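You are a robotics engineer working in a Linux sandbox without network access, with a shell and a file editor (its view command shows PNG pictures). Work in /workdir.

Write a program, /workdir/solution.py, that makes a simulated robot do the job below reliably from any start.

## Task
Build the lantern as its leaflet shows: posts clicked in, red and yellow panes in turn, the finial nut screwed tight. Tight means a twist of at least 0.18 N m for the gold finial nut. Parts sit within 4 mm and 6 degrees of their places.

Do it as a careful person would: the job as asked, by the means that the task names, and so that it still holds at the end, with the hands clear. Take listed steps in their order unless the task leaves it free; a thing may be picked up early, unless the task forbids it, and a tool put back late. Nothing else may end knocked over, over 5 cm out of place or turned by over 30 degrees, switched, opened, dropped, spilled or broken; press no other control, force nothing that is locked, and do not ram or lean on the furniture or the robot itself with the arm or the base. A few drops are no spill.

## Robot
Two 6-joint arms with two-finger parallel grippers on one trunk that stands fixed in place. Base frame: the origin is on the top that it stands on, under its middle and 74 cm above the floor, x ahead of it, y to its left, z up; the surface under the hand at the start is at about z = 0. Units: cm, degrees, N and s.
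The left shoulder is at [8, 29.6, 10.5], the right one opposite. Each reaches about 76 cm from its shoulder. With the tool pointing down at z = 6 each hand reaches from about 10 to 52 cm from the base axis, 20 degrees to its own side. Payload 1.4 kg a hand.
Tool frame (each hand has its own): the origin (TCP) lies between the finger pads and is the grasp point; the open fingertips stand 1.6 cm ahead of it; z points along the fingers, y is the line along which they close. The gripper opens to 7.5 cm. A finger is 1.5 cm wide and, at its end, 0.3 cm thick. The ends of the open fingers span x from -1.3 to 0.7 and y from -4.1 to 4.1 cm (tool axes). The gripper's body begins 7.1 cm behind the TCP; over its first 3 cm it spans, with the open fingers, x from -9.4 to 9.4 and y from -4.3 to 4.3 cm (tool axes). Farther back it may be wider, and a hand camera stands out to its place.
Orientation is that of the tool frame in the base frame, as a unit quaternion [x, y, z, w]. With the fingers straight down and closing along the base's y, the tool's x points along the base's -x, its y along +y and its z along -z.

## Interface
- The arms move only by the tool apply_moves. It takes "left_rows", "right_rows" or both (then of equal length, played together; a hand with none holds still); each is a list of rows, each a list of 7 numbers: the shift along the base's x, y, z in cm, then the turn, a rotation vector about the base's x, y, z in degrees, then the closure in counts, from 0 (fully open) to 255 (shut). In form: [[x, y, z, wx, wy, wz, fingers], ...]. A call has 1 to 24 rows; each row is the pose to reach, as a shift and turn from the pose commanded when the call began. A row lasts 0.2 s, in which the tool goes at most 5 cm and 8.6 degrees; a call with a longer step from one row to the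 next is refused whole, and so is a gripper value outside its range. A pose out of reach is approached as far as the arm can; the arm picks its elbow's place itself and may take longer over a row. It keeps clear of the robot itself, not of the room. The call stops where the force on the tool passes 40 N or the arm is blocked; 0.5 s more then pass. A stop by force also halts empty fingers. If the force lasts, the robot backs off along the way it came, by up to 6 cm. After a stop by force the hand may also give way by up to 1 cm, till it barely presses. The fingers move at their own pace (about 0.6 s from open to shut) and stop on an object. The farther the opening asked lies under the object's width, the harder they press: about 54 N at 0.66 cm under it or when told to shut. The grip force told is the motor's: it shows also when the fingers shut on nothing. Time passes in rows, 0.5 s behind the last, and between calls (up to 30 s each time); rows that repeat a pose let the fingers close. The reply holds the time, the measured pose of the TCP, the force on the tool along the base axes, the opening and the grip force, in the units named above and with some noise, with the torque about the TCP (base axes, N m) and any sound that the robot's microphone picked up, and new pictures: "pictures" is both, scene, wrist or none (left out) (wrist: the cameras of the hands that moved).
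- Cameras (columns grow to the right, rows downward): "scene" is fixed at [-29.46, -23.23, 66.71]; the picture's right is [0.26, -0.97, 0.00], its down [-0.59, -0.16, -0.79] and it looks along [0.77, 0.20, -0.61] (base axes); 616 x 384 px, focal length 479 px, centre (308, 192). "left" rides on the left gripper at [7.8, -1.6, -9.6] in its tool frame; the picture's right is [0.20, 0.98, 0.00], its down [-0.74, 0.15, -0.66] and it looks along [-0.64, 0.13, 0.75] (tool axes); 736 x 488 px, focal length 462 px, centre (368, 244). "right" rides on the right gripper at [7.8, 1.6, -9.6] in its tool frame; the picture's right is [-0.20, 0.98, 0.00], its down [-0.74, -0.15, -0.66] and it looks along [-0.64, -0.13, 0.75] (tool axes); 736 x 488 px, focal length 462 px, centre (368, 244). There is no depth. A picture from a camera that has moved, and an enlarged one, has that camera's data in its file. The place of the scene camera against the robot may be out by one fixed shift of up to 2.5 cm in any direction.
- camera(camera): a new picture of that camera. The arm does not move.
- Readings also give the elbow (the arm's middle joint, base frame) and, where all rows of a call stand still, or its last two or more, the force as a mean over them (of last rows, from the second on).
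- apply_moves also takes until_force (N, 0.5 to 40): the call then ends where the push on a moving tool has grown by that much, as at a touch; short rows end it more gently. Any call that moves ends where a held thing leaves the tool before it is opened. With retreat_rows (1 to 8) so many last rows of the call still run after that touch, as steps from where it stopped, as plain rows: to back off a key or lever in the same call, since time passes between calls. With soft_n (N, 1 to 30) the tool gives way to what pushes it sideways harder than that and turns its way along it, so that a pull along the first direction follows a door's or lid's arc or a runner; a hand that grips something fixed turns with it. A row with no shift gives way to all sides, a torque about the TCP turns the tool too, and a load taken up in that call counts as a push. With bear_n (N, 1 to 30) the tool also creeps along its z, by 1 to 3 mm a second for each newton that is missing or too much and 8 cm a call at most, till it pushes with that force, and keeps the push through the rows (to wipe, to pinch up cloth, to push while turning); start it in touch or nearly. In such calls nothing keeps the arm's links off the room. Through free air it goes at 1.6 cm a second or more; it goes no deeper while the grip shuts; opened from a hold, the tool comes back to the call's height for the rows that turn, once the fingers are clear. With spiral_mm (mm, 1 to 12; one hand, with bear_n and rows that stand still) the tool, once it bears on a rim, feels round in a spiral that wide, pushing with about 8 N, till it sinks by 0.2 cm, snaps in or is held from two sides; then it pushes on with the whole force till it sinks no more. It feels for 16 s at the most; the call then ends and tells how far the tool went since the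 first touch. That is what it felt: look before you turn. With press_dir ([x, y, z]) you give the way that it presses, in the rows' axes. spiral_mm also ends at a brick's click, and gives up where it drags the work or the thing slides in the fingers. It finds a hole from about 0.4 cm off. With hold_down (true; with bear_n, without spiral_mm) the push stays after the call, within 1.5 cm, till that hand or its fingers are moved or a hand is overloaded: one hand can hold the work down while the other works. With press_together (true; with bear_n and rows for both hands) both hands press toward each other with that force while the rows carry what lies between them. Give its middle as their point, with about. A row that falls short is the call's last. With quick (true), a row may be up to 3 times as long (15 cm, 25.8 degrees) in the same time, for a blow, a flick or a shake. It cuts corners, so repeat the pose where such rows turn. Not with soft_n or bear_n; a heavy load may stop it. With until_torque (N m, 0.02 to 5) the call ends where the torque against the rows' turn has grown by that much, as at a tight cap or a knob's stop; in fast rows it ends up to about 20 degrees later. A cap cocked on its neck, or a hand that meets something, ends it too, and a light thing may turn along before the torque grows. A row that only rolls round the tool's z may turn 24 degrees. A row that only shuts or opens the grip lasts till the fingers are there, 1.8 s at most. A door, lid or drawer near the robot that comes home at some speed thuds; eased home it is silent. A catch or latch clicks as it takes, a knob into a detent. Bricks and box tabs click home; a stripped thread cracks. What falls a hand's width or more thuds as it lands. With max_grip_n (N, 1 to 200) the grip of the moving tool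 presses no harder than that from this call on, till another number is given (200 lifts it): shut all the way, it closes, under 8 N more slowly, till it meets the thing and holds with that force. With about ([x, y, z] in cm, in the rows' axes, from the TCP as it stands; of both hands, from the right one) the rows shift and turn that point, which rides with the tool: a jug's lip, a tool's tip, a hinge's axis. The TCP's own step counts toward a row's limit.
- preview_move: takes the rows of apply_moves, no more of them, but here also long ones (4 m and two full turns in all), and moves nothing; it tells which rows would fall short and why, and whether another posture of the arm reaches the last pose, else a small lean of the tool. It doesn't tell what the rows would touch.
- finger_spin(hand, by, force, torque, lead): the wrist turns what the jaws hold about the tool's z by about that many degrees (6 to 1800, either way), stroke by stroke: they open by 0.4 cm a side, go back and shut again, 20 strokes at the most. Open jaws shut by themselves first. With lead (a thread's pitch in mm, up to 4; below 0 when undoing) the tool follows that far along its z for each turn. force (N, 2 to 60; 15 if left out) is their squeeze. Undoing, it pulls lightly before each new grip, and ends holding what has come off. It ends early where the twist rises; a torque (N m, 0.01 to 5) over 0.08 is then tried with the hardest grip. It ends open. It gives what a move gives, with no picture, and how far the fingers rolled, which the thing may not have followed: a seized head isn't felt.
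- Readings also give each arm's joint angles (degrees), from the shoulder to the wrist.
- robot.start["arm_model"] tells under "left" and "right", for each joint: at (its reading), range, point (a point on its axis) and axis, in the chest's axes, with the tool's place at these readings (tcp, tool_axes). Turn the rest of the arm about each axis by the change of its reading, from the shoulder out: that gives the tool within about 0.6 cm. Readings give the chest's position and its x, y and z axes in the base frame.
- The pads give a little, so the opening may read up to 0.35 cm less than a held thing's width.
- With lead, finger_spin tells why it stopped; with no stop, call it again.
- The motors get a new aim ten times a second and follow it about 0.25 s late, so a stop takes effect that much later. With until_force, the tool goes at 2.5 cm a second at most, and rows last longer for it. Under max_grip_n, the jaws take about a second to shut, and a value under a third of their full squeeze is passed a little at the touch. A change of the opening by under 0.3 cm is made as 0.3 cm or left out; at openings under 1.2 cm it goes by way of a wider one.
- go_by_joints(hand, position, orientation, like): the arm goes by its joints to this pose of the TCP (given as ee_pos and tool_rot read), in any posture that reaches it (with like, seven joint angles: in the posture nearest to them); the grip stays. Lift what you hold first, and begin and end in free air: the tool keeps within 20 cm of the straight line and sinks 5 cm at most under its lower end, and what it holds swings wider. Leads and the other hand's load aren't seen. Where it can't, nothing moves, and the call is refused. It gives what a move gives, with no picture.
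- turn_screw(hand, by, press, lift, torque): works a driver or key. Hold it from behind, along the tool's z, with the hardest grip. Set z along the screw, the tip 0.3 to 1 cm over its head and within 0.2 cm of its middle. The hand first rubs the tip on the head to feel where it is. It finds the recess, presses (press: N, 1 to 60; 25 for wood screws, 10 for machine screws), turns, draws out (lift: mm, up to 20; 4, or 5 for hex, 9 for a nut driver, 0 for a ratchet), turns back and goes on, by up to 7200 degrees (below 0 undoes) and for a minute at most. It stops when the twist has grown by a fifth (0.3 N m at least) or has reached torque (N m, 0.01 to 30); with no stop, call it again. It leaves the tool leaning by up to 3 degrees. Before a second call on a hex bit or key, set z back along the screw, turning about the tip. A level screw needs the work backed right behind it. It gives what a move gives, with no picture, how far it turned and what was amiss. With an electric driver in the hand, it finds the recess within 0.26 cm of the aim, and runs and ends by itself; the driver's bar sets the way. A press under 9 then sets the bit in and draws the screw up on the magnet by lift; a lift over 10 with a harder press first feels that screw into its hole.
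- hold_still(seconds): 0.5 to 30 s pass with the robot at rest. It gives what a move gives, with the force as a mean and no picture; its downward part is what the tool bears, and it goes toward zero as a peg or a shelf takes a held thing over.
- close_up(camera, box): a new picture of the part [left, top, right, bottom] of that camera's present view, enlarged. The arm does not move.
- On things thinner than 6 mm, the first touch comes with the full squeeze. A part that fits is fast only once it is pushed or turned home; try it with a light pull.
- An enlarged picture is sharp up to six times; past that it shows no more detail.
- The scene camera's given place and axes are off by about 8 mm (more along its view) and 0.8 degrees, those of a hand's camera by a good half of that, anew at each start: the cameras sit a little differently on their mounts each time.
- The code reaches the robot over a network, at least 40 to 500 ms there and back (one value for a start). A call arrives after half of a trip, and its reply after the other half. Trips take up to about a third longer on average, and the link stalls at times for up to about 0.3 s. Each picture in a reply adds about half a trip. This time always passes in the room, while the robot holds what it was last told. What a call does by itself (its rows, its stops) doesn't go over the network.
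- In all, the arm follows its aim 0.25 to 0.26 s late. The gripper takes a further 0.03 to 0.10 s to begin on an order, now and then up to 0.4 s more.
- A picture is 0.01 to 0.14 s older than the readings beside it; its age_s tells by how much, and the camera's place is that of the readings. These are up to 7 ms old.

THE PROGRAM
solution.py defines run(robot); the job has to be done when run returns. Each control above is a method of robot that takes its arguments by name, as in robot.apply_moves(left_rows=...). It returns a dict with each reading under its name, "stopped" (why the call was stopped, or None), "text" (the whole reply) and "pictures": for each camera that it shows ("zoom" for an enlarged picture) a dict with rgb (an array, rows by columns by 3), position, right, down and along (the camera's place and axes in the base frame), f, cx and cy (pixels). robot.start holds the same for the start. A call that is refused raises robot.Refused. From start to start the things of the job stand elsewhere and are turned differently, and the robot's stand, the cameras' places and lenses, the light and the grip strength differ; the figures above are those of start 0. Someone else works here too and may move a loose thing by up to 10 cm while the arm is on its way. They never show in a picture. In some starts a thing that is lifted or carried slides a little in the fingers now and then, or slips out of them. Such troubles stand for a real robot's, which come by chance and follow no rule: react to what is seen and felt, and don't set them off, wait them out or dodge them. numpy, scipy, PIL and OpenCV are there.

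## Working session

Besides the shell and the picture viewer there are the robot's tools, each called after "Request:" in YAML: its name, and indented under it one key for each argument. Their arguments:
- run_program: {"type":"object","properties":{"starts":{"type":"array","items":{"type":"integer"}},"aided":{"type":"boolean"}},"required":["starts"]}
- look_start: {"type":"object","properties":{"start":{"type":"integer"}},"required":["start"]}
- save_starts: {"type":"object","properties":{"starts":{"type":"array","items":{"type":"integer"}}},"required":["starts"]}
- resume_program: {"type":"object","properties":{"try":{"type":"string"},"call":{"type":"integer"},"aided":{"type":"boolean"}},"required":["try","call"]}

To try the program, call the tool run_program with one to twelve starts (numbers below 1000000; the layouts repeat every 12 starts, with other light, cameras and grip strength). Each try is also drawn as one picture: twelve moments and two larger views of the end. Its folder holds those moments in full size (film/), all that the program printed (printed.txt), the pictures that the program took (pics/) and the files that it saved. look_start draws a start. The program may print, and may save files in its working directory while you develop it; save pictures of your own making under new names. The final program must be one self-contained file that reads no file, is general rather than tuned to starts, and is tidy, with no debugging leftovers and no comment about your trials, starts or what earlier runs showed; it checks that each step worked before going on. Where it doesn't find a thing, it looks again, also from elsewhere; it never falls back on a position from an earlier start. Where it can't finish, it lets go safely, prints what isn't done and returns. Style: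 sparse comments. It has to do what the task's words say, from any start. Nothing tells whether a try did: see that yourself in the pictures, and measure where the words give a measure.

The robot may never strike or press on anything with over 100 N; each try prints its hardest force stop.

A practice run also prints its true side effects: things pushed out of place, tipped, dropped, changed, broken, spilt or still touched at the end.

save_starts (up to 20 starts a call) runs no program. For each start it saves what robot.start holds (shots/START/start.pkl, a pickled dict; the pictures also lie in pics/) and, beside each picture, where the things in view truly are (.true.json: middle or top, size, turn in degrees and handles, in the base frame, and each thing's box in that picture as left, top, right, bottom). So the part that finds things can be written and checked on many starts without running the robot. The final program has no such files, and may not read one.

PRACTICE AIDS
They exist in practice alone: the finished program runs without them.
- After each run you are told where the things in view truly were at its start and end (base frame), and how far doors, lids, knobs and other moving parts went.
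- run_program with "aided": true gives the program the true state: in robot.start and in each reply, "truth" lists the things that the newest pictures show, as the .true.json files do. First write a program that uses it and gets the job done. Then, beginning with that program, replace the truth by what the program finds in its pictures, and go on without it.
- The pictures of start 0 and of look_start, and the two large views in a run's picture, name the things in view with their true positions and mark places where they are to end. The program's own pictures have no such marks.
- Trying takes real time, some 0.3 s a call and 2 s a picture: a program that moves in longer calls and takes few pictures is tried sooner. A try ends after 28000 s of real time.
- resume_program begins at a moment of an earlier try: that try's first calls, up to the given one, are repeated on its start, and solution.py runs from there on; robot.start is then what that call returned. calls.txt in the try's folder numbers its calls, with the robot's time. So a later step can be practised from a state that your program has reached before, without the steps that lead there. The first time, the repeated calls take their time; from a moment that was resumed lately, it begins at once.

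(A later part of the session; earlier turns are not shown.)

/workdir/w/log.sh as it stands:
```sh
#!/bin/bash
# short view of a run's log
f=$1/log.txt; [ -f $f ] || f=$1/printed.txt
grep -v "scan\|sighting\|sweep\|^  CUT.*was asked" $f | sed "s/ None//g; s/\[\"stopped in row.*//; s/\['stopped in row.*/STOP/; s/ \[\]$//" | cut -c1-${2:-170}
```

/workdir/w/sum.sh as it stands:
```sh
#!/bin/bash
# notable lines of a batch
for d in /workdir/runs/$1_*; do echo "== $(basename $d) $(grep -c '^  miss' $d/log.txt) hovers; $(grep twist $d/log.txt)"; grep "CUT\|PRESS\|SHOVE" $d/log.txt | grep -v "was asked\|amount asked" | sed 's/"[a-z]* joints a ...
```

Request:
run_program:
  starts: [334,335,336,337,338,339,340,341]

```text
start 334: the program ran to its end; ended at 1870 s after 1091 calls; force stops 0; side effects: none; picture: runs/046_start334/film.png
truly, at the start (base frame, cm): lantern base middle [22.9, -9.8, 7.2], turned 79.0 degrees; red lantern pane middle [36.2, -27.3, 5.1], turned -96.0 degrees; yellow lantern pane middle [35.3, -35.9, 5.1], turned -96.0 degrees; red lantern pane middle [42.8, -36.7, 5.1], turned -96.0 degrees; yellow lantern pane middle [43.7, -28.1, 5.1], turned -96.0 degrees; red lantern pane middle [51.1, -28.9, 5.1], turned -96.0 degrees; yellow lantern pane middle [50.2, -37.4, 5.1], turned -96.0 degrees; ring light middle [57.2, 16.0, 2.2], turned 59.0 degrees; lantern roof middle [51.4, -9.0, 1.9], turned -85.0 degrees; lantern post middle [23.6, 24.0, 5.3], turned -115.0 degrees; lantern post middle [29.9, 21.0, 5.3], turned -115.0 degrees; lantern post middle [36.3, 18.1, 5.3], turned -115.0 degrees; gold finial nut middle [36.0, -7.7, 1.3], turned 101.0 degrees; pane holder middle [43.2, -32.4, 1.0], turned -96.0 degrees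; short gold divider middle [46.0, 34.9, 1.8], turned 0.0 degrees; fork carton middle [31.0, 34.4, 2.8], turned -90.0 degrees
truly, at the end (base frame, cm): lantern base middle [26.4, -2.3, 7.2], turned 73.0 degrees; yellow lantern pane middle [25.0, 3.8, 5.7], turned 13.0 degrees; lantern roof middle [26.4, -2.3, 11.6], turned -46.0 degrees; lantern post middle [28.5, 4.6, 5.9], turned -149.0 degrees; gold finial nut middle [26.4, -2.3, 15.3], turned -75.0 degrees; fork carton middle [31.0, 34.4, 2.8], turned -90.0 degrees; short gold divider middle [31.0, 38.4, 1.8], turned 0.0 degrees; post holder middle [28.5, 17.9, 1.0], turned -115.0 degrees; divider holder middle [38.5, 37.7, 0.7], turned -90.0 degrees; long gold divider middle [38.5, 41.9, 1.8], turned 0.0 degrees; pane holder middle [43.2, -32.4, 1.0], turned -96.0 degrees; short gold divider middle [46.0, 34.9, 1.8], turned 0.0 degrees; short gold divider middle [46.0, 38.4, 1.8], turned 0.0 degrees
Setback: the red does not go in [593]
Setback: no place to bring the red to [616]
The lantern is built. [1091]
cpu 97 MB 266 [1091]

start 335: the program ran to its end; ended at 1342 s after 950 calls; force stops 0; side effects: none; picture: runs/046_start335/film.png
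truly, at the start (base frame, cm): lantern base middle [36.0, -7.0, 7.2], turned -14.0 degrees; red lantern pane middle [52.5, -5.3, 5.1], turned -3.0 degrees; yellow lantern pane middle [61.1, -5.8, 5.1], turned -3.0 degrees; red lantern pane middle [61.5, 1.7, 5.1], turned -3.0 degrees; yellow lantern pane middle [52.9, 2.2, 5.1], turned -3.0 degrees; red lantern pane middle [53.4, 9.7, 5.1], turned -3.0 degrees; yellow lantern pane middle [61.9, 9.2, 5.1], turned -3.0 degrees; ring light middle [3.1, 14.7, 2.2], turned 36.0 degrees; lantern roof middle [34.2, 16.7, 1.9], turned -1.0 degrees; lantern post middle [13.0, 0.5, 5.3], turned 4.0 degrees; lantern post middle [20.0, 0.9, 5.3], turned 4.0 degrees; lantern post middle [12.5, 7.5, 5.3], turned 4.0 degrees; lantern post middle [19.5, 7.9, 5.3], turned 4.0 degrees; lantern post middle [12.0, 14.5, 5.3], turned 4.0 degrees; lantern post middle [19.0, 14.9, 5.3], turned 4.0 degrees; gold finial nut middle [16.2, -10.0, 1.3], turned 152.0 degrees
truly, at the end (base frame, cm): lantern base middle [35.9, -6.5, 7.2], turned -18.0 degrees; yellow lantern pane middle [31.7, -1.9, 5.7], turned 42.0 degrees; red lantern pane middle [29.8, -7.8, 5.7], turned -78.0 degrees; yellow lantern pane middle [34.0, -12.4, 5.7], turned -18.0 degrees; lantern roof middle [36.0, -6.4, 11.6], turned -17.0 degrees; lantern post middle [30.6, -11.4, 5.9], turned -63.0 degrees; lantern post middle [34.4, 0.5, 5.9], turned -17.0 degrees; lantern post middle [29.0, -4.3, 5.9], turned 24.0 degrees; lantern post middle [37.5, -13.5, 5.9], turned -48.0 degrees; gold finial nut middle [35.9, -6.5, 15.3], turned 121.0 degrees; lantern leaflet middle [36.0, 37.1, 13.3], turned 0.0 degrees; post holder middle [16.0, 7.7, 1.0], turned 4.0 degrees
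Setback: the red does not sit right [431]
Setback: the base is not seen where it was [785]
The lantern is built. [950]
cpu 90 MB 262 [950]

start 336: the program ran to its end; ended at 1449 s after 860 calls; force stops 0; side effects: none; picture: runs/046_start336/film.png
truly, at the start (base frame, cm): lantern base middle [36.1, -14.3, 7.2], turned 63.0 degrees; red lantern pane middle [54.3, -3.2, 5.1], turned 3.0 degrees; yellow lantern pane middle [62.9, -2.8, 5.1], turned 3.0 degrees; red lantern pane middle [62.5, 4.7, 5.1], turned 3.0 degrees; yellow lantern pane middle [53.9, 4.2, 5.1], turned 3.0 degrees; red lantern pane middle [53.6, 11.7, 5.1], turned 3.0 degrees; yellow lantern pane middle [62.2, 12.2, 5.1], turned 3.0 degrees; ring light middle [19.6, 14.4, 2.2], turned -33.0 degrees; lantern roof middle [35.4, 17.9, 1.9], turned 0.0 degrees; lantern post middle [10.4, -12.5, 5.3], turned 1.0 degrees; lantern post middle [17.4, -12.4, 5.3], turned 1.0 degrees; lantern post middle [10.3, -5.5, 5.3], turned 1.0 degrees; lantern post middle [17.3, -5.4, 5.3], turned 1.0 degrees; lantern post middle [10.2, 1.5, 5.3], turned 1.0 degrees; lantern post middle [17.2, 1.6, 5.3], turned 1.0 degrees; gold finial nut middle [33.0, 5.2, 1.3], turned -111.0 degrees
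truly, at the end (base frame, cm): lantern base middle [35.9, -14.4, 7.2], turned 62.0 degrees; yellow lantern pane middle [30.9, -17.6, 5.7], turned -58.0 degrees; red lantern pane middle [30.4, -11.5, 5.7], turned -118.0 degrees; lantern roof middle [36.0, -14.5, 11.6], turned -58.0 degrees; lantern post middle [28.8, -14.7, 5.9], turned 2.0 degrees; lantern post middle [39.3, -8.0, 5.9], turned -28.0 degrees; lantern post middle [32.1, -8.3, 5.9], turned -9.0 degrees; gold finial nut middle [35.9, -14.4, 15.3], turned 173.0 degrees; lantern leaflet middle [36.0, 37.1, 13.3], turned 0.0 degrees; post holder middle [13.8, -5.5, 1.0], turned 1.0 degrees
Setback: the red does not sit right [342]
The lantern is built. [860]
cpu 83 MB 264 [860]

start 337: the program ran to its end; ended at 1769 s after 950 calls; force stops 0; side effects: none; picture: runs/046_start337/film.png
truly, at the start (base frame, cm): lantern base middle [19.8, -12.8, 7.2], turned 66.0 degrees; red lantern pane middle [28.9, -31.3, 5.1], turned -103.0 degrees; yellow lantern pane middle [26.9, -39.6, 5.1], turned -103.0 degrees; red lantern pane middle [34.2, -41.4, 5.1], turned -103.0 degrees; yellow lantern pane middle [36.2, -33.0, 5.1], turned -103.0 degrees; red lantern pane middle [43.5, -34.7, 5.1], turned -103.0 degrees; yellow lantern pane middle [41.5, -43.1, 5.1], turned -103.0 degrees; ring light middle [44.8, 6.5, 2.2], turned -24.0 degrees; lantern roof middle [47.3, -14.6, 1.9], turned -97.0 degrees; lantern post middle [18.2, 20.0, 5.3], turned -82.0 degrees; lantern post middle [19.2, 13.1, 5.3], turned -82.0 degrees; lantern post middle [25.1, 21.0, 5.3], turned -82.0 degrees; lantern post middle [26.1, 14.0, 5.3], turned -82.0 degrees; lantern post middle [32.1, 21.9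, 5.3], turned -82.0 degrees; lantern post middle [33.0, 15.0, 5.3], turned -82.0 degrees; gold finial nut middle [14.4, 3.2, 1.3], turned 147.0 degrees
truly, at the end (base frame, cm): lantern base middle [17.8, -7.8, 7.2], turned 63.0 degrees; yellow lantern pane middle [12.5, -5.1, 5.7], turned -117.0 degrees; red lantern pane middle [17.5, -1.6, 5.7], turned -177.0 degrees; lantern roof middle [17.8, -7.7, 11.6], turned -56.0 degrees; lantern post middle [13.9, -1.8, 5.9], turned -137.0 degrees; lantern post middle [21.1, -1.4, 5.9], turned -47.0 degrees; lantern post middle [10.7, -8.3, 5.9], turned -147.0 degrees; gold finial nut middle [17.8, -7.8, 15.3], turned 127.0 degrees; fork carton middle [26.0, 29.4, 2.8], turned -90.0 degrees; short gold divider middle [26.0, 33.4, 1.8], turned 0.0 degrees; long gold divider middle [33.5, 36.9, 1.8], turned 0.0 degrees; divider holder middle [33.5, 32.7, 0.7], turned -90.0 degrees; short gold divider middle [41.0, 29.9, 1.8], turned 0.0 degrees; pane holder middle [35.2, -37.2, 1.0], turned -103.0 degrees; post holder middle [25.6, 17.5, 1.0], turned -82.0 degrees; short gold divider middle [41.0, 33.4, 1.8], turned 0.0 degrees
Setback: the roof does not sit right [585]
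The lantern is built. [950]
cpu 230 MB 263 [950]

start 338: the program ran to its end; ended at 1550 s after 917 calls; force stops 0; side effects: none; picture: runs/046_start338/film.png
truly, at the start (base frame, cm): lantern base middle [20.2, -7.9, 7.2], turned -54.0 degrees; red lantern pane middle [25.9, -26.9, 5.1], turned -97.0 degrees; yellow lantern pane middle [24.8, -35.5, 5.1], turned -97.0 degrees; red lantern pane middle [32.3, -36.4, 5.1], turned -97.0 degrees; yellow lantern pane middle [33.3, -27.8, 5.1], turned -97.0 degrees; red lantern pane middle [40.8, -28.7, 5.1], turned -97.0 degrees; yellow lantern pane middle [39.7, -37.3, 5.1], turned -97.0 degrees; lantern roof middle [42.7, -7.0, 1.9], turned -86.0 degrees; lantern post middle [29.5, 26.8, 5.3], turned -100.0 degrees; lantern post middle [36.4, 25.6, 5.3], turned -100.0 degrees; lantern post middle [35.2, 18.7, 5.3], turned -100.0 degrees; lantern post middle [43.3, 24.4, 5.3], turned -100.0 degrees; lantern post middle [42.1, 17.5, 5.3], turned -100.0 degrees; gold finial nut middle [4.4, 12.1, 1.3], turned -74.0 degrees; short gold divider middle [36.0, 34.9, 1.8], turned 0.0 degrees; pane holder middle [32.8, -32.1, 1.0], turned -97.0 degrees
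truly, at the end (base frame, cm): lantern base middle [20.7, -7.5, 7.2], turned -57.0 degrees; lantern roof middle [20.7, -7.5, 11.6], turned -57.0 degrees; lantern post middle [13.5, -7.9, 5.9], turned -167.0 degrees; lantern post middle [17.4, -13.9, 5.9], turned -155.0 degrees; gold finial nut middle [20.7, -7.5, 15.3], turned -129.0 degrees; pane holder middle [32.9, -32.1, 1.0], turned -97.0 degrees; divider holder middle [28.5, 37.7, 0.7], turned -90.0 degrees; post holder middle [35.8, 22.1, 1.0], turned -100.0 degrees
Setback: the yellow slipped out of the fingers [414]
Setback: the nut lies otherwise than planned [717]
The lantern is built. [917]
cpu 156 MB 253 [917]

start 339: the program ran to its end; ended at 1241 s after 860 calls; force stops 0; side effects: none; picture: runs/046_start339/film.png
truly, at the start (base frame, cm): lantern base middle [27.0, -8.0, 7.2], turned -124.0 degrees; red lantern pane middle [34.3, -26.3, 5.1], turned -93.0 degrees; yellow lantern pane middle [33.9, -34.9, 5.1], turned -93.0 degrees; red lantern pane middle [41.4, -35.3, 5.1], turned -93.0 degrees; yellow lantern pane middle [41.8, -26.7, 5.1], turned -93.0 degrees; red lantern pane middle [49.2, -27.0, 5.1], turned -93.0 degrees; yellow lantern pane middle [48.8, -35.6, 5.1], turned -93.0 degrees; ring light middle [51.3, 6.1, 2.2], turned 27.0 degrees; lantern roof middle [53.0, -11.0, 1.9], turned -90.0 degrees; lantern post middle [23.5, 23.6, 5.3], turned -85.0 degrees; lantern post middle [30.5, 24.2, 5.3], turned -85.0 degrees; lantern post middle [31.1, 17.2, 5.3], turned -85.0 degrees; lantern post middle [37.5, 24.8, 5.3], turned -85.0 degrees; lantern post middle [38.0, 17.8, 5.3], turned -85.0 degrees; gold finial nut middle [49.2, 13.9, 1.3],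 turned 10.0 degrees; pane holder middle [41.6, -31.0, 1.0], turned -93.0 degrees
truly, at the end (base frame, cm): lantern base middle [27.4, -7.7, 7.2], turned -127.0 degrees; red lantern pane middle [22.4, -4.0, 5.7], turned 53.0 degrees; yellow lantern pane middle [28.1, -1.5, 5.7], turned 173.0 degrees; lantern roof middle [27.4, -7.7, 11.6], turned -66.0 degrees; lantern post middle [34.5, -8.5, 5.9], turned -118.0 degrees; gold finial nut middle [27.4, -7.7, 15.3], turned -59.0 degrees; fork carton middle [31.0, 34.4, 2.8], turned -90.0 degrees; short gold divider middle [31.0, 38.4, 1.8], turned 0.0 degrees; post holder middle [30.8, 20.7, 1.0], turned -85.0 degrees; pane holder middle [41.6, -31.0, 1.0], turned -93.0 degrees; divider holder middle [38.5, 37.7, 0.7], turned -90.0 degrees; long gold divider middle [38.5, 41.9, 1.8], turned 0.0 degrees; short gold divider middle [46.0, 34.9, 1.8], turned 0.0 degrees; short gold divider middle [46.0, 38.4, 1.8], turned 0.0 degrees
The lantern is built. [860]
cpu 98 MB 248 [860]

start 340: the program ran to its end; ended at 1180 s after 753 calls; force stops 0; side effects: none; picture: runs/046_start340/film.png
truly, at the start (base frame, cm): lantern base middle [23.4, -10.6, 7.2], turned 94.0 degrees; red lantern pane middle [29.9, -33.0, 5.1], turned -89.0 degrees; yellow lantern pane middle [30.0, -41.6, 5.1], turned -89.0 degrees; red lantern pane middle [37.5, -41.5, 5.1], turned -89.0 degrees; yellow lantern pane middle [37.4, -32.9, 5.1], turned -89.0 degrees; red lantern pane middle [44.9, -32.8, 5.1], turned -89.0 degrees; yellow lantern pane middle [45.0, -41.4, 5.1], turned -89.0 degrees; ring light middle [49.8, 14.5, 2.2], turned -154.0 degrees; lantern roof middle [47.8, -15.4, 1.9], turned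 -100.0 degrees; lantern post middle [26.4, 20.6, 5.3], turned -91.0 degrees; lantern post middle [26.3, 13.6, 5.3], turned -91.0 degrees; lantern post middle [33.4, 20.4, 5.3], turned -91.0 degrees; lantern post middle [33.3, 13.4, 5.3], turned -91.0 degrees; lantern post middle [40.4, 20.3, 5.3], turned -91.0 degrees; lantern post middle [40.3, 13.3, 5.3], turned -91.0 degrees; gold finial nut middle [44.3, 2.8, 1.3], turned 176.0 degrees
truly, at the end (base frame, cm): lantern base middle [23.0, -10.8, 7.2], turned 93.0 degrees; yellow lantern pane middle [29.3, -10.4, 5.7], turned 93.0 degrees; lantern roof middle [23.0, -10.8, 11.6], turned -86.0 degrees; lantern post middle [29.5, -14.0, 5.9], turned -127.0 degrees; lantern post middle [29.0, -6.8, 5.9], turned -127.0 degrees; gold finial nut middle [23.0, -10.8, 15.3], turned -24.0 degrees; fork carton middle [31.0, 29.4, 2.8], turned -90.0 degrees; pane holder middle [37.4, -37.2, 1.0], turned -89.0 degrees; long gold divider middle [38.5, 36.9, 1.8], turned 0.0 degrees; divider holder middle [38.5, 32.7, 0.7], turned -90.0 degrees; post holder middle [33.4, 16.9, 1.0], turned -91.0 degrees; short gold divider middle [46.0, 29.9, 1.8], turned 0.0 degrees; short gold divider middle [46.0, 33.4, 1.8], turned 0.0 degrees
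Setback: the ring slipped out of the fingers [93]
The lantern is built. [753]
cpu 71 MB 248 [753]

start 341: the program ran to its end; ended at 1078 s after 773 calls; force stops 0; side effects: none; picture: runs/046_start341/film.png
truly, at the start (base frame, cm): lantern base middle [27.8, -14.5, 7.2], turned -59.0 degrees; red lantern pane middle [29.5, -32.2, 5.1], turned -96.0 degrees; yellow lantern pane middle [28.6, -40.7, 5.1], turned -96.0 degrees; red lantern pane middle [36.1, -41.5, 5.1], turned -96.0 degrees; yellow lantern pane middle [37.0, -32.9, 5.1], turned -96.0 degrees; red lantern pane middle [44.4, -33.7, 5.1], turned -96.0 degrees; yellow lantern pane middle [43.6, -42.3, 5.1], turned -96.0 degrees; ring light middle [44.5, 0.5, 2.2], turned 145.0 degrees; lantern roof middle [50.3, -14.6, 1.9], turned -95.0 degrees; lantern post middle [31.9, 20.8, 5.3], turned -94.0 degrees; lantern post middle [31.4, 13.9, 5.3], turned -94.0 degrees; lantern post middle [38.8, 20.3, 5.3], turned -94.0 degrees; lantern post middle [38.3, 13.4, 5.3], turned -94.0 degrees; lantern post middle [45.8, 19.8, 5.3], turned -94.0 degrees; lantern post middle [45.3, 12.9, 5.3], turned -94.0 degrees; gold finial nut middle [51.6, 6.2, 1.3], turned 145.0 degrees
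truly, at the end (base frame, cm): lantern base middle [27.5, -14.7, 7.2], turned -60.0 degrees; red lantern pane middle [22.1, -11.6, 5.7], turned 60.0 degrees; red lantern pane middle [32.7, -11.6, 5.7], turned 120.0 degrees; yellow lantern pane middle [27.4, -8.4, 5.7], turned 0.0 degrees; ring light middle [27.6, -14.6, 4.8], turned 127.0 degrees; lantern roof middle [27.4, -14.6, 11.6], turned -120.0 degrees; lantern post middle [34.7, -14.6, 5.9], turned -132.0 degrees; lantern post middle [31.0, -8.4, 5.9], turned -139.0 degrees; lantern post middle [23.8, -8.5, 5.9], turned -131.0 degrees; lantern post middle [20.3, -14.7, 5.9], turned -148.0 degrees; gold finial nut middle [27.5, -14.7, 15.3], turned 72.0 degrees; fork carton middle [31.0, 29.4, 2.8], turned -90.0 degrees; short gold divider middle [31.0, 33.4, 1.8], turned 0.0 degrees; long gold divider middle [38.5, 36.9, 1.8], turned 0.0 degrees; pane holder middle [36.5, -37.2, 1.0], turned -96.0 degrees; divider holder middle [38.5, 32.7, 0.7], turned -90.0 degrees
The lantern is built. [773]
cpu 75 MB 274 [773]
```

```bash
cd /workdir && w/sum.sh 046 | cut -c1-200; for s in 334 337; do echo "#### $s"; w/log.sh runs/046_start$s 150 | grep "^RED\|^YELLOW\|^POST\|^ROOF\|^NUT\|^RING\|Setback\|review base\|FOUND" | tr '\n' ';' | cut -c1-2500; echo; w/log.sh runs/046_start$s 250 | grep -o "^  \[[0-9]*\].*base([0-9.]*,[0-9.]*)" | awk '{n=$1; m=$NF; gsub(/base\(|\)/,"",m); split(m,a,","); if (a[1]>1.5||a[2]>1.5) printf "%s %s; ", n, m}'; echo; done
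```

```text
== 046_start334 40 hovers; The nut's twist is 0.32 N m.
== 046_start335 31 hovers; The nut's twist is 0.39 N m.
== 046_start336 28 hovers; The nut's twist is 0.32 N m.
== 046_start337 23 hovers; The nut's twist is 0.32 N m.
SHOVE nut left [11.2   4.39  2.11] [14.4  -0.15  0.  ]
SHOVE nut left [15.69  2.98  2.62] [10.38  1.15  0.  ]
== 046_start338 28 hovers; The nut's twist is 0.30 N m.
  CUT right 412 q [  2. -28. 102.  83.  -6.  92.] tcp [ 27.   -27.33  23.69] F [1.4 0.4 0.3] ['stopped in row 6 (right hand): the held thing left the tool; the commanded pose is now the measured one']
== 046_start339 22 hovers; The nut's twist is 0.31 N m.
== 046_start340 18 hovers; The nut's twist is 0.35 N m.
  CUT right 91 q [ 22. -13. 128.  60.  26. 101.] tcp [ 23.55 -11.12  10.88] F [-0.5  0.5  1.3] ['stopped in row 14 (right hand): the held thing left the tool; the commanded pose is now the measured on
== 046_start341 23 hovers; The nut's twist is 0.35 N m.
#### 334
RING  [27.3 -2.   2.6] 9.4 left lean 30.0 30.0;POST  [34.   0.4  1.4] 12.8 left lean 10.0 10.0;POST  [28.5  5.1  1.4] 13.0 left lean 10.0 10.0;POST  [21.6  2.6  1.4] 12.9 left lean 11.0 10.0;POST  [20.4 -4.5  1.4] 13.1 left lean 10.0 10.0;POST  [26.  -9.1  1.4] 12.8 left lean 15.0 15.0;POST  [32.7 -6.6  1.4] 12.4 left lean 20.0 20.0;RED  [29.3 -7.8  1.1] 9.5 right lean 10.0 10.0;RED DETOUR [ 38.  -26.8   0.5] 7.3 right lean 30.0 30.0;RED  [21.  -0.9  1.1] 9.4 right lean 10.0 10.0;RED DETOUR [ 38.1 -26.7   0.5] 1.6 right lean 15.0 15.0;RED  [31.2  2.9  1.1] 2.3 left lean 65.0 65.0;Setback: the red does not go in;  review base 0.87 [0.3 0.1] [0.9 0.8 0.4 1. ];Setback: no place to bring the red to;  review base 0.89 [0.2 0. ] [0.9 1.  0.9 0.8 0.8 0.7 1.  0.9 0.9 0.9];RED  [31.   3.1  1.1] 3.1 left lean 65.0 65.0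;YELLOW  [23.  -6.6  1. ] 7.0 right lean 20.0 20.0;YELLOW DETOUR [ 37.4 -35.2   0.5] 6.8 right lean 15.0 15.0;YELLOW  [24.9  4.1  1.1] 10.1 right lean 16.0 15.0;YELLOW DETOUR [ 38.  -26.6   0.5] 5.7 right lean 35.0 35.0;YELLOW  [33.2 -2.8  1.1] 8.3 right lean 10.0 10.0;ROOF  [27.1 -1.8  9.9] 11.9 right lean 25.0 25.0;NUT DETOUR [ 26. -24.   0.] 2.2 right lean 16.0 16.0;NUT DETOUR [48. 10.  0.] 4.5 right lean 40.0 34.0;NUT  [27.  -1.8 14. ] 9.3 left lean 20.0 20.0;  review base 0.82 [0.4 4.4] [0.8 0.6 0.9 1. ];


#### 337
RING  [18.6 -7.2  2.6] 9.5 left lean 25.0 25.0;POST  [21.4 -0.5  1.4] 13.0 left lean 10.0 10.0;POST  [14.2 -1.4  1.4] 13.0 left lean 10.0 10.0;POST  [11.4 -8.   1.4] 13.1 left lean 10.0 10.0;POST  [ 15.7 -13.8   1.4] 12.6 left lean 15.0 15.0;POST  [ 22.9 -12.9   1.4] 12.5 left lean 21.0 20.0;POST  [25.8 -6.3  1.4] 12.6 left lean 10.0 10.0;RED  [ 13.5 -10.9   1.1] 10.0 right lean 20.0 20.0;RED  [24.3 -9.6  1.1] 9.5 right lean 10.0 10.0;RED DETOUR [ 29.8 -30.7   0.5] 5.6 right lean 25.0 25.0;RED  [17.8 -0.9  1.1] 6.8 right lean 5.0 5.0;YELLOW  [ 19.3 -13.4   1.1] 9.9 right lean 15.0 15.0;YELLOW  [12.8 -4.7  1.1] 9.5 right lean 10.0 10.0;YELLOW DETOUR [ 37.1 -32.1   0.5] 5.7 right lean 35.0 35.0;YELLOW  [23.6 -3.4  1.1] 8.5 right lean 10.0 10.0;ROOF  [18.6 -7.1  9.9] 12.1 right lean 20.0 20.0;Setback: the roof does not sit right;  review base 0.85 [0.2 0. ] [0.8 0.9];ROOF  [18.5 -7.3  9.9] 12.0 right lean 20.0 20.0;  review base 0.79 [0.1 0.1] [0.5 0.9];NOTFOUND nut [30.1  2.7  1.4] tilt 99 head 149;FOUND nut [16.8  2.1  1.8] tilt 97 head 10;  review base 0.81 [0.1 0.1] [0.7 0.8 0.9];FOUND nut [25.7  3.1  1.4] tilt 99 head -57;NUT DETOUR [42. -8.  0.] -10.8 right lean 28.0 26.0;NUT DETOUR [42. -8.  0.] 6.1 left lean 39.0 34.0;NUT  [18.5 -7.2 14. ] 9.8 right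 lean 20.0 20.0;  review base 0.83 [0.3 1.6] [0.7 0.6 1. ];
```

```bash
cd /workdir && w/log.sh runs/046_start334 175 | grep -A200 "^RED  \[31.2" | grep -v "review\|fix pane" | head -64; for s in 335 336; do w/log.sh runs/046_start$s 175 | grep -B9 -A8 "Setback: the red does not sit" | grep -v "review [prn]"; done
```

```text
RED  [31.2  2.9  1.1] 2.3 left lean 65.0 65.0
  [485] closed left lag [ 1.3 -0.2  0.9] F [-5.1  6.1 -0.8] tq [ 0.05 -0.02  0.02] w 0.31
  watch 540 14.3 [[ 17. -17.  26.]] [ 24. -11. 107.  69.  32.  10.]
  [491] fix base: 0.83:90/0.97:91 all 0.91:337 | 0.83:177/0.96:52 all 0.88:500 palm(4.3,0.4) palm(2.2,0.2) red(1.4,1.0) base(0.3,0.1)
  [496] fix base: 0.96:108/1.00:55 all 0.91:443 | 0.82:158/0.93:48 all 0.87:479 palm(1.2,0.2) palm(0.9,0.2) red(0.5,0.2) base(0.1,0.1)
  miss [0.05 0.54]
  [498] lower 0.7 at [ 0.23 -0.28  1.34] left lag [ 1.3 -1.9  4.4] F [-3.3  2.4  7. ] tq [ 0.24  0.22 -0.01] w 0.31
  [503] fix base: 0.96:107/0.79:60 all 0.91:394 | 0.82:160/0.96:43 all 0.87:468 palm(1.2,0.0) palm(0.3,0.1) red(6.0,3.3) base(0.5,0.0)
  miss [0.29 3.  ]
  [507] before slid: 0.95:102/0.41:45 all 0.86:393 | 0.79:164/0.90:26 all 0.86:448 palm(0.8,0.1) palm(0.1,0.1) red(0.3,0.1) base(0.2,0.0)
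  [507] fix base: 0.94:102/0.42:46 all 0.86:393 | 0.80:166/0.90:26 all 0.86:449 palm(0.9,0.1) palm(0.1,0.1) red(0.1,0.1) base(0.2,0.0)
  miss [0.36 0.69]
  [509] lower 0.7 at [ 0.13 -0.2   1.32] left lag [ 1.8 -2.   5.5] F [-2.8  3.1  7.3] tq [0.23 0.25 0.04] w 0.31
  [514] fix base: 0.94:105/1.00:56 all 0.88:426 | 0.81:158/0.94:41 all 0.87:469 palm(1.0,0.1) palm(0.6,0.1) red(1.7,1.1) base(0.3,0.0)
  miss [0.11 1.27]
  [518] lower 0.7 at [ 0.24 -0.23  1.33] left lag [ 1.1 -1.9  2.2] F [-2.9  3.3  6.4] tq [0.26 0.25 0.  ] w 0.31
  [523] fix base: 0.95:102/0.91:57 all 0.92:411 | 0.82:156/0.93:39 all 0.87:462 palm(0.8,0.1) palm(0.3,0.1) red(5.3,3.0) base(0.3,0.1)
  miss [0.15 2.8 ]
  [527] fix base: 0.96:90/0.33:46 all 0.85:399 | 0.81:164/0.91:42 all 0.87:475 palm(1.1,0.0) palm(0.4,0.0) red(0.7,0.2) base(0.4,0.0)
  miss [0.19 0.47]
  [535] lower 0.7 at [ 0.12 -0.07  1.04] left lag [ 0.2 -1.2  0. ] F [-0.5  0.4  3.5] tq [0.06 0.06 0.07] w 0.31
  [539] fix base: 0.97:98/1.00:52 all 0.89:452 | 0.82:156/0.92:46 all 0.87:472 palm(0.7,0.1) palm(0.4,0.1) red(0.2,0.2) base(0.1,0.1)
  miss [0.09 0.29]
  [542] lower 0.7 at [ 0.14 -0.22  1.26] left lag [ 1.2 -2.3  4.5] F [-1.7  2.5  5.2] tq [ 0.21  0.17 -0.03] w 0.31
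  [547] fix base: 0.96:98/1.00:56 all 0.91:433 | 0.82:155/0.93:39 all 0.87:464 palm(0.9,0.1) palm(0.5,0.1) red(5.7,3.3) base(0.2,0.1)
  miss [0.24 3.12]
  [551] fix base: 0.99:78/1.00:9 all 0.91:350 | 0.81:164/0.86:25 all 0.87:444 palm(0.5,0.1) palm(0.2,0.0) red(0.5,0.1) base(0.2,0.0)
  miss [0.37 0.6 ]
  [556] lower 0.7 at [ 0.25 -0.25  1.56] left lag [ 2.9 -2.1  7. ] F [-1.5  1.3  5.1] tq [0.21 0.2  0.  ] w 0.31
  [560] fix base: 0.96:81/1.00:45 all 0.89:432 | 0.81:156/0.96:45 all 0.88:472 palm(0.4,0.1) palm(0.2,0.1) red(0.4,0.4) base(0.0,0.0)
  miss [0.12 0.62]
  [568] lower 0.7 at [ 0.19 -0.11  1.45] left lag [ 1.5 -1.4  5.5] F [-1.5  2.2  4.8] tq [ 0.21  0.19 -0.03] w 0.31
  [572] fix base: 0.98:88/0.94:50 all 0.85:439 | 0.81:156/0.91:41 all 0.87:463 palm(0.5,0.1) palm(0.3,0.1) red(1.4,0.9) base(0.1,0.0)
  miss [0.11 1.27]
  [578] lower 0.7 at [ 0.12 -0.21  1.42] left lag [ 1.4 -0.5  4.2] F [-3.   3.3  5.2] tq [ 0.24  0.18 -0.02] w 0.31
  [582] fix base: 0.99:79/0.98:49 all 0.88:427 | 0.82:156/0.93:40 all 0.88:463 palm(0.4,0.1) palm(0.2,0.1) red(3.1,1.7) base(0.1,0.0)
  miss [0.07 1.8 ]
  [589] lower 0.7 at [ 0.15 -0.17  1.55] left lag [ 1.6 -1.2  6.1] F [-0.7  1.3  5.9] tq [ 0.19  0.13 -0.05] w 0.31
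Setback: the red does not go in
CHECKPOINT 616 t=1003
Setback: no place to bring the red to
CHECKPOINT 637 t=1057
  watch 158 13.8 [[ 12. -17.  27.]] [ 23. -24. 114.  82.  10.  36.]
  miss [0.26 0.49]
  [652] lower 0.7 at [-0.    0.05  0.89] left lag [-0.6  1.4 -2.2] F [-4.3  5.3 -1.3] tq [ 0.    0.01 -0.01] w 0.31
  [653] lower -0.1 at [-0.02  0.02  0.27] left lag [-0.8  1.5  1. ] F [-0.5  0.4  2.1] tq [0.03 0.05 0.05] w 0.31
  confirm red [  0.99 143.59] 0.13 1.9
CHECKPOINT 657 t=1085
RED  [31.   3.1  1.1] 3.1 left lean 65.0 65.0
  [669] closed left lag [-0.9  0.5  2.7] F [ 5.9 -6.3  1.5] tq [ 0.08  0.06 -0.05] w 0.31
  watch 544 14.2 [[ 16. -18.  27.]] [ 12. -15. 122.  65.  54.  24.]
  [676] fix base: 0.86:79/0.96:92 all 0.92:317 | 0.91:245/0.97:52 all 0.90:665 palm(4.5,0.3) palm(1.6,0.4) red(1.6,0.7) base(0.4,0.2)
  [681] fix base: 0.94:112/0.53:42 all 0.88:372 | 0.92:229/0.94:45 all 0.91:637 palm(1.3,0.1) palm(0.6,0.1) red(0.4,0.1) base(0.1,0.1)
  miss [0.09 0.52]
  [682] lower 0.7 at [ 0.24 -0.32  1.51] left lag [ 2.5 -2.5  6.1] F [-1.2  3.4  6.4] tq [ 0.2  0.1 -0.1] w 0.31
  [686] fix base: 0.96:112/0.95:21 all 0.94:347 | 0.91:232/0.87:36 all 0.89:624 palm(1.1,0.1) palm(0.4,0.0) red(4.1,2.4) base(0.4,0.0)
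  miss [0.14 2.4 ]
  [690] fix base: 0.94:114/1.00:56 all 0.91:420 | 0.92:226/0.96:44 all 0.90:635 palm(1.2,0.1) palm(0.5,0.0) red(0.3,0.3) base(0.4,0.0)
  miss [0.07 0.6 ]
  [693] lower 0.7 at [ 0.23 -0.23  1.48] left lag [ 2.9 -1.5  4.5] F [-2.6  0.8  5.1] tq [0.27 0.27 0.01] w 0.31
  [697] fix base: 0.93:111/1.00:21 all 0.95:347 | 0.91:231/0.93:39 all 0.90:629 palm(1.0,0.1) palm(0.3,0.1) red(2.7,1.8) base(0.3,0.0)
  miss [0.16 1.93]
  [701] lower 0.7 at [ 0.17 -0.26  1.47] left lag [ 1.6 -1.7  4. ] F [-1.8  2.6  5.2] tq [ 0.22  0.31 -0.03] w 0.31
  [705] fix base: 0.94:112/0.86:51 all 0.88:416 | 0.92:229/0.96:38 all 0.90:626 palm(0.3,0.1) palm(0.2,0.0) red(0.9,0.8) base(0.1,0.0)
  [412] fix pane rack: 1.00:38/0.99:73 all 0.99:231 | 0.95:119/1.00:70 all 0.90:255 palm(0.6,0.1) palm(0.3,0.1) red(2.4,1.7) pane rack(0.2,0.0)
  miss [0.08 1.82]
  [416] lower 0.7 at [ 0.02 -0.02  1.38] right lag [ 0.4 -1.7  8.4] F [3.1 6.4 6.1] tq [-0.07  0.17 -0.01] w 0.33
  [421] fix pane rack: 1.00:35/0.99:74 all 1.00:233 | 0.96:120/1.00:67 all 0.90:250 palm(2.0,0.1) palm(0.5,0.0) red(0.2,0.1) pane rack(0.6,0.0)
  miss [0.23 0.16]
  [426] lower 0.7 at [ 0.08 -0.12  0.99] right lag [-0.  -1.9  4.3] F [1.5 3.3 1.6] tq [-0.07  0.06  0.02] w 0.33
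  [427] lower -0.1 at [-0.01  0.06  0.07] right lag [-0.1 -1.3  5.4] F [-0.6  0.3  0.7] tq [-0.02  0.03  0.04] w 0.33
  [431] fix pane rack: 1.00:37 all 0.75:202 | 0.91:110 all 0.77:208 palm(0.4,0.1) palm(0.3,0.1) pane rack(0.1,0.1)
  confirm red [ 0.22 95.4 ] 0.27 2.1
Setback: the red does not sit right
  review base 0.83 [0.1 0.1] [0.9 1.  1.  0.4 0.8 1.  0.6 0.8 0.7 1. ]
  seat red [60.92  2.16  0.49] 0.0
  seat red [52.68 10.06  0.49] 0.9806030262608971
SEATED red [52.8  9.9  4.8] tilt 2 head 22
  [323] lower 0.7 at [-0.22  0.04  1.36] left lag [-2.8  1.   5.4] F [ 2.6 -0.7 11.5] tq [ 0.16  0.02 -0.04] w 0.32
  [326] fix base: 0.93:147/0.95:56 all 0.89:515 | 0.98:221/0.77:41 all 0.88:450 palm(2.1,0.1) palm(0.8,0.1) red(0.3,0.2) base(0.6,0.0)
  miss [0.2  0.41]
  [330] fix base: 0.93:147/0.94:46 all 0.89:511 | 0.99:213/0.71:23 all 0.88:414 palm(1.4,0.1) palm(0.4,0.1) red(1.7,1.1) base(0.2,0.0)
  miss [0.2  1.36]
  [337] lower 0.7 at [-0.02  0.11  0.65] left lag [-0.5  2.  -2.9] F [ 4.9 -4.6  1.4] tq [0.04 0.   0.  ] w 0.32
  [338] lower -0.1 at [-0.04  0.06  0.07] left lag [-0.8  2.5 -1.7] F [-2.   3.3 -2.7] tq [-0.01 -0.02  0.03] w 0.32
  [342] fix base: 0.86:139 all 0.82:465 | 0.93:338 all 0.88:625 palm(1.6,0.1) palm(0.6,0.2) base(0.3,0.1)
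  confirm red [ 0.6  59.86] 0.66 1.7
Setback: the red does not sit right
  review base 0.88 [0.1 0.2] [0.9 0.7 0.9 1.  1.  0.8 0.5 1.  0.9]
CHECKPOINT 367 t=606
RED  [ 31.2 -11.6   1.1] 9.3 right lean 17.0 15.0
  [370] fix base: 0.96:195 all 0.91:543 palm(1.0,0.3) base(0.1,0.1)
```

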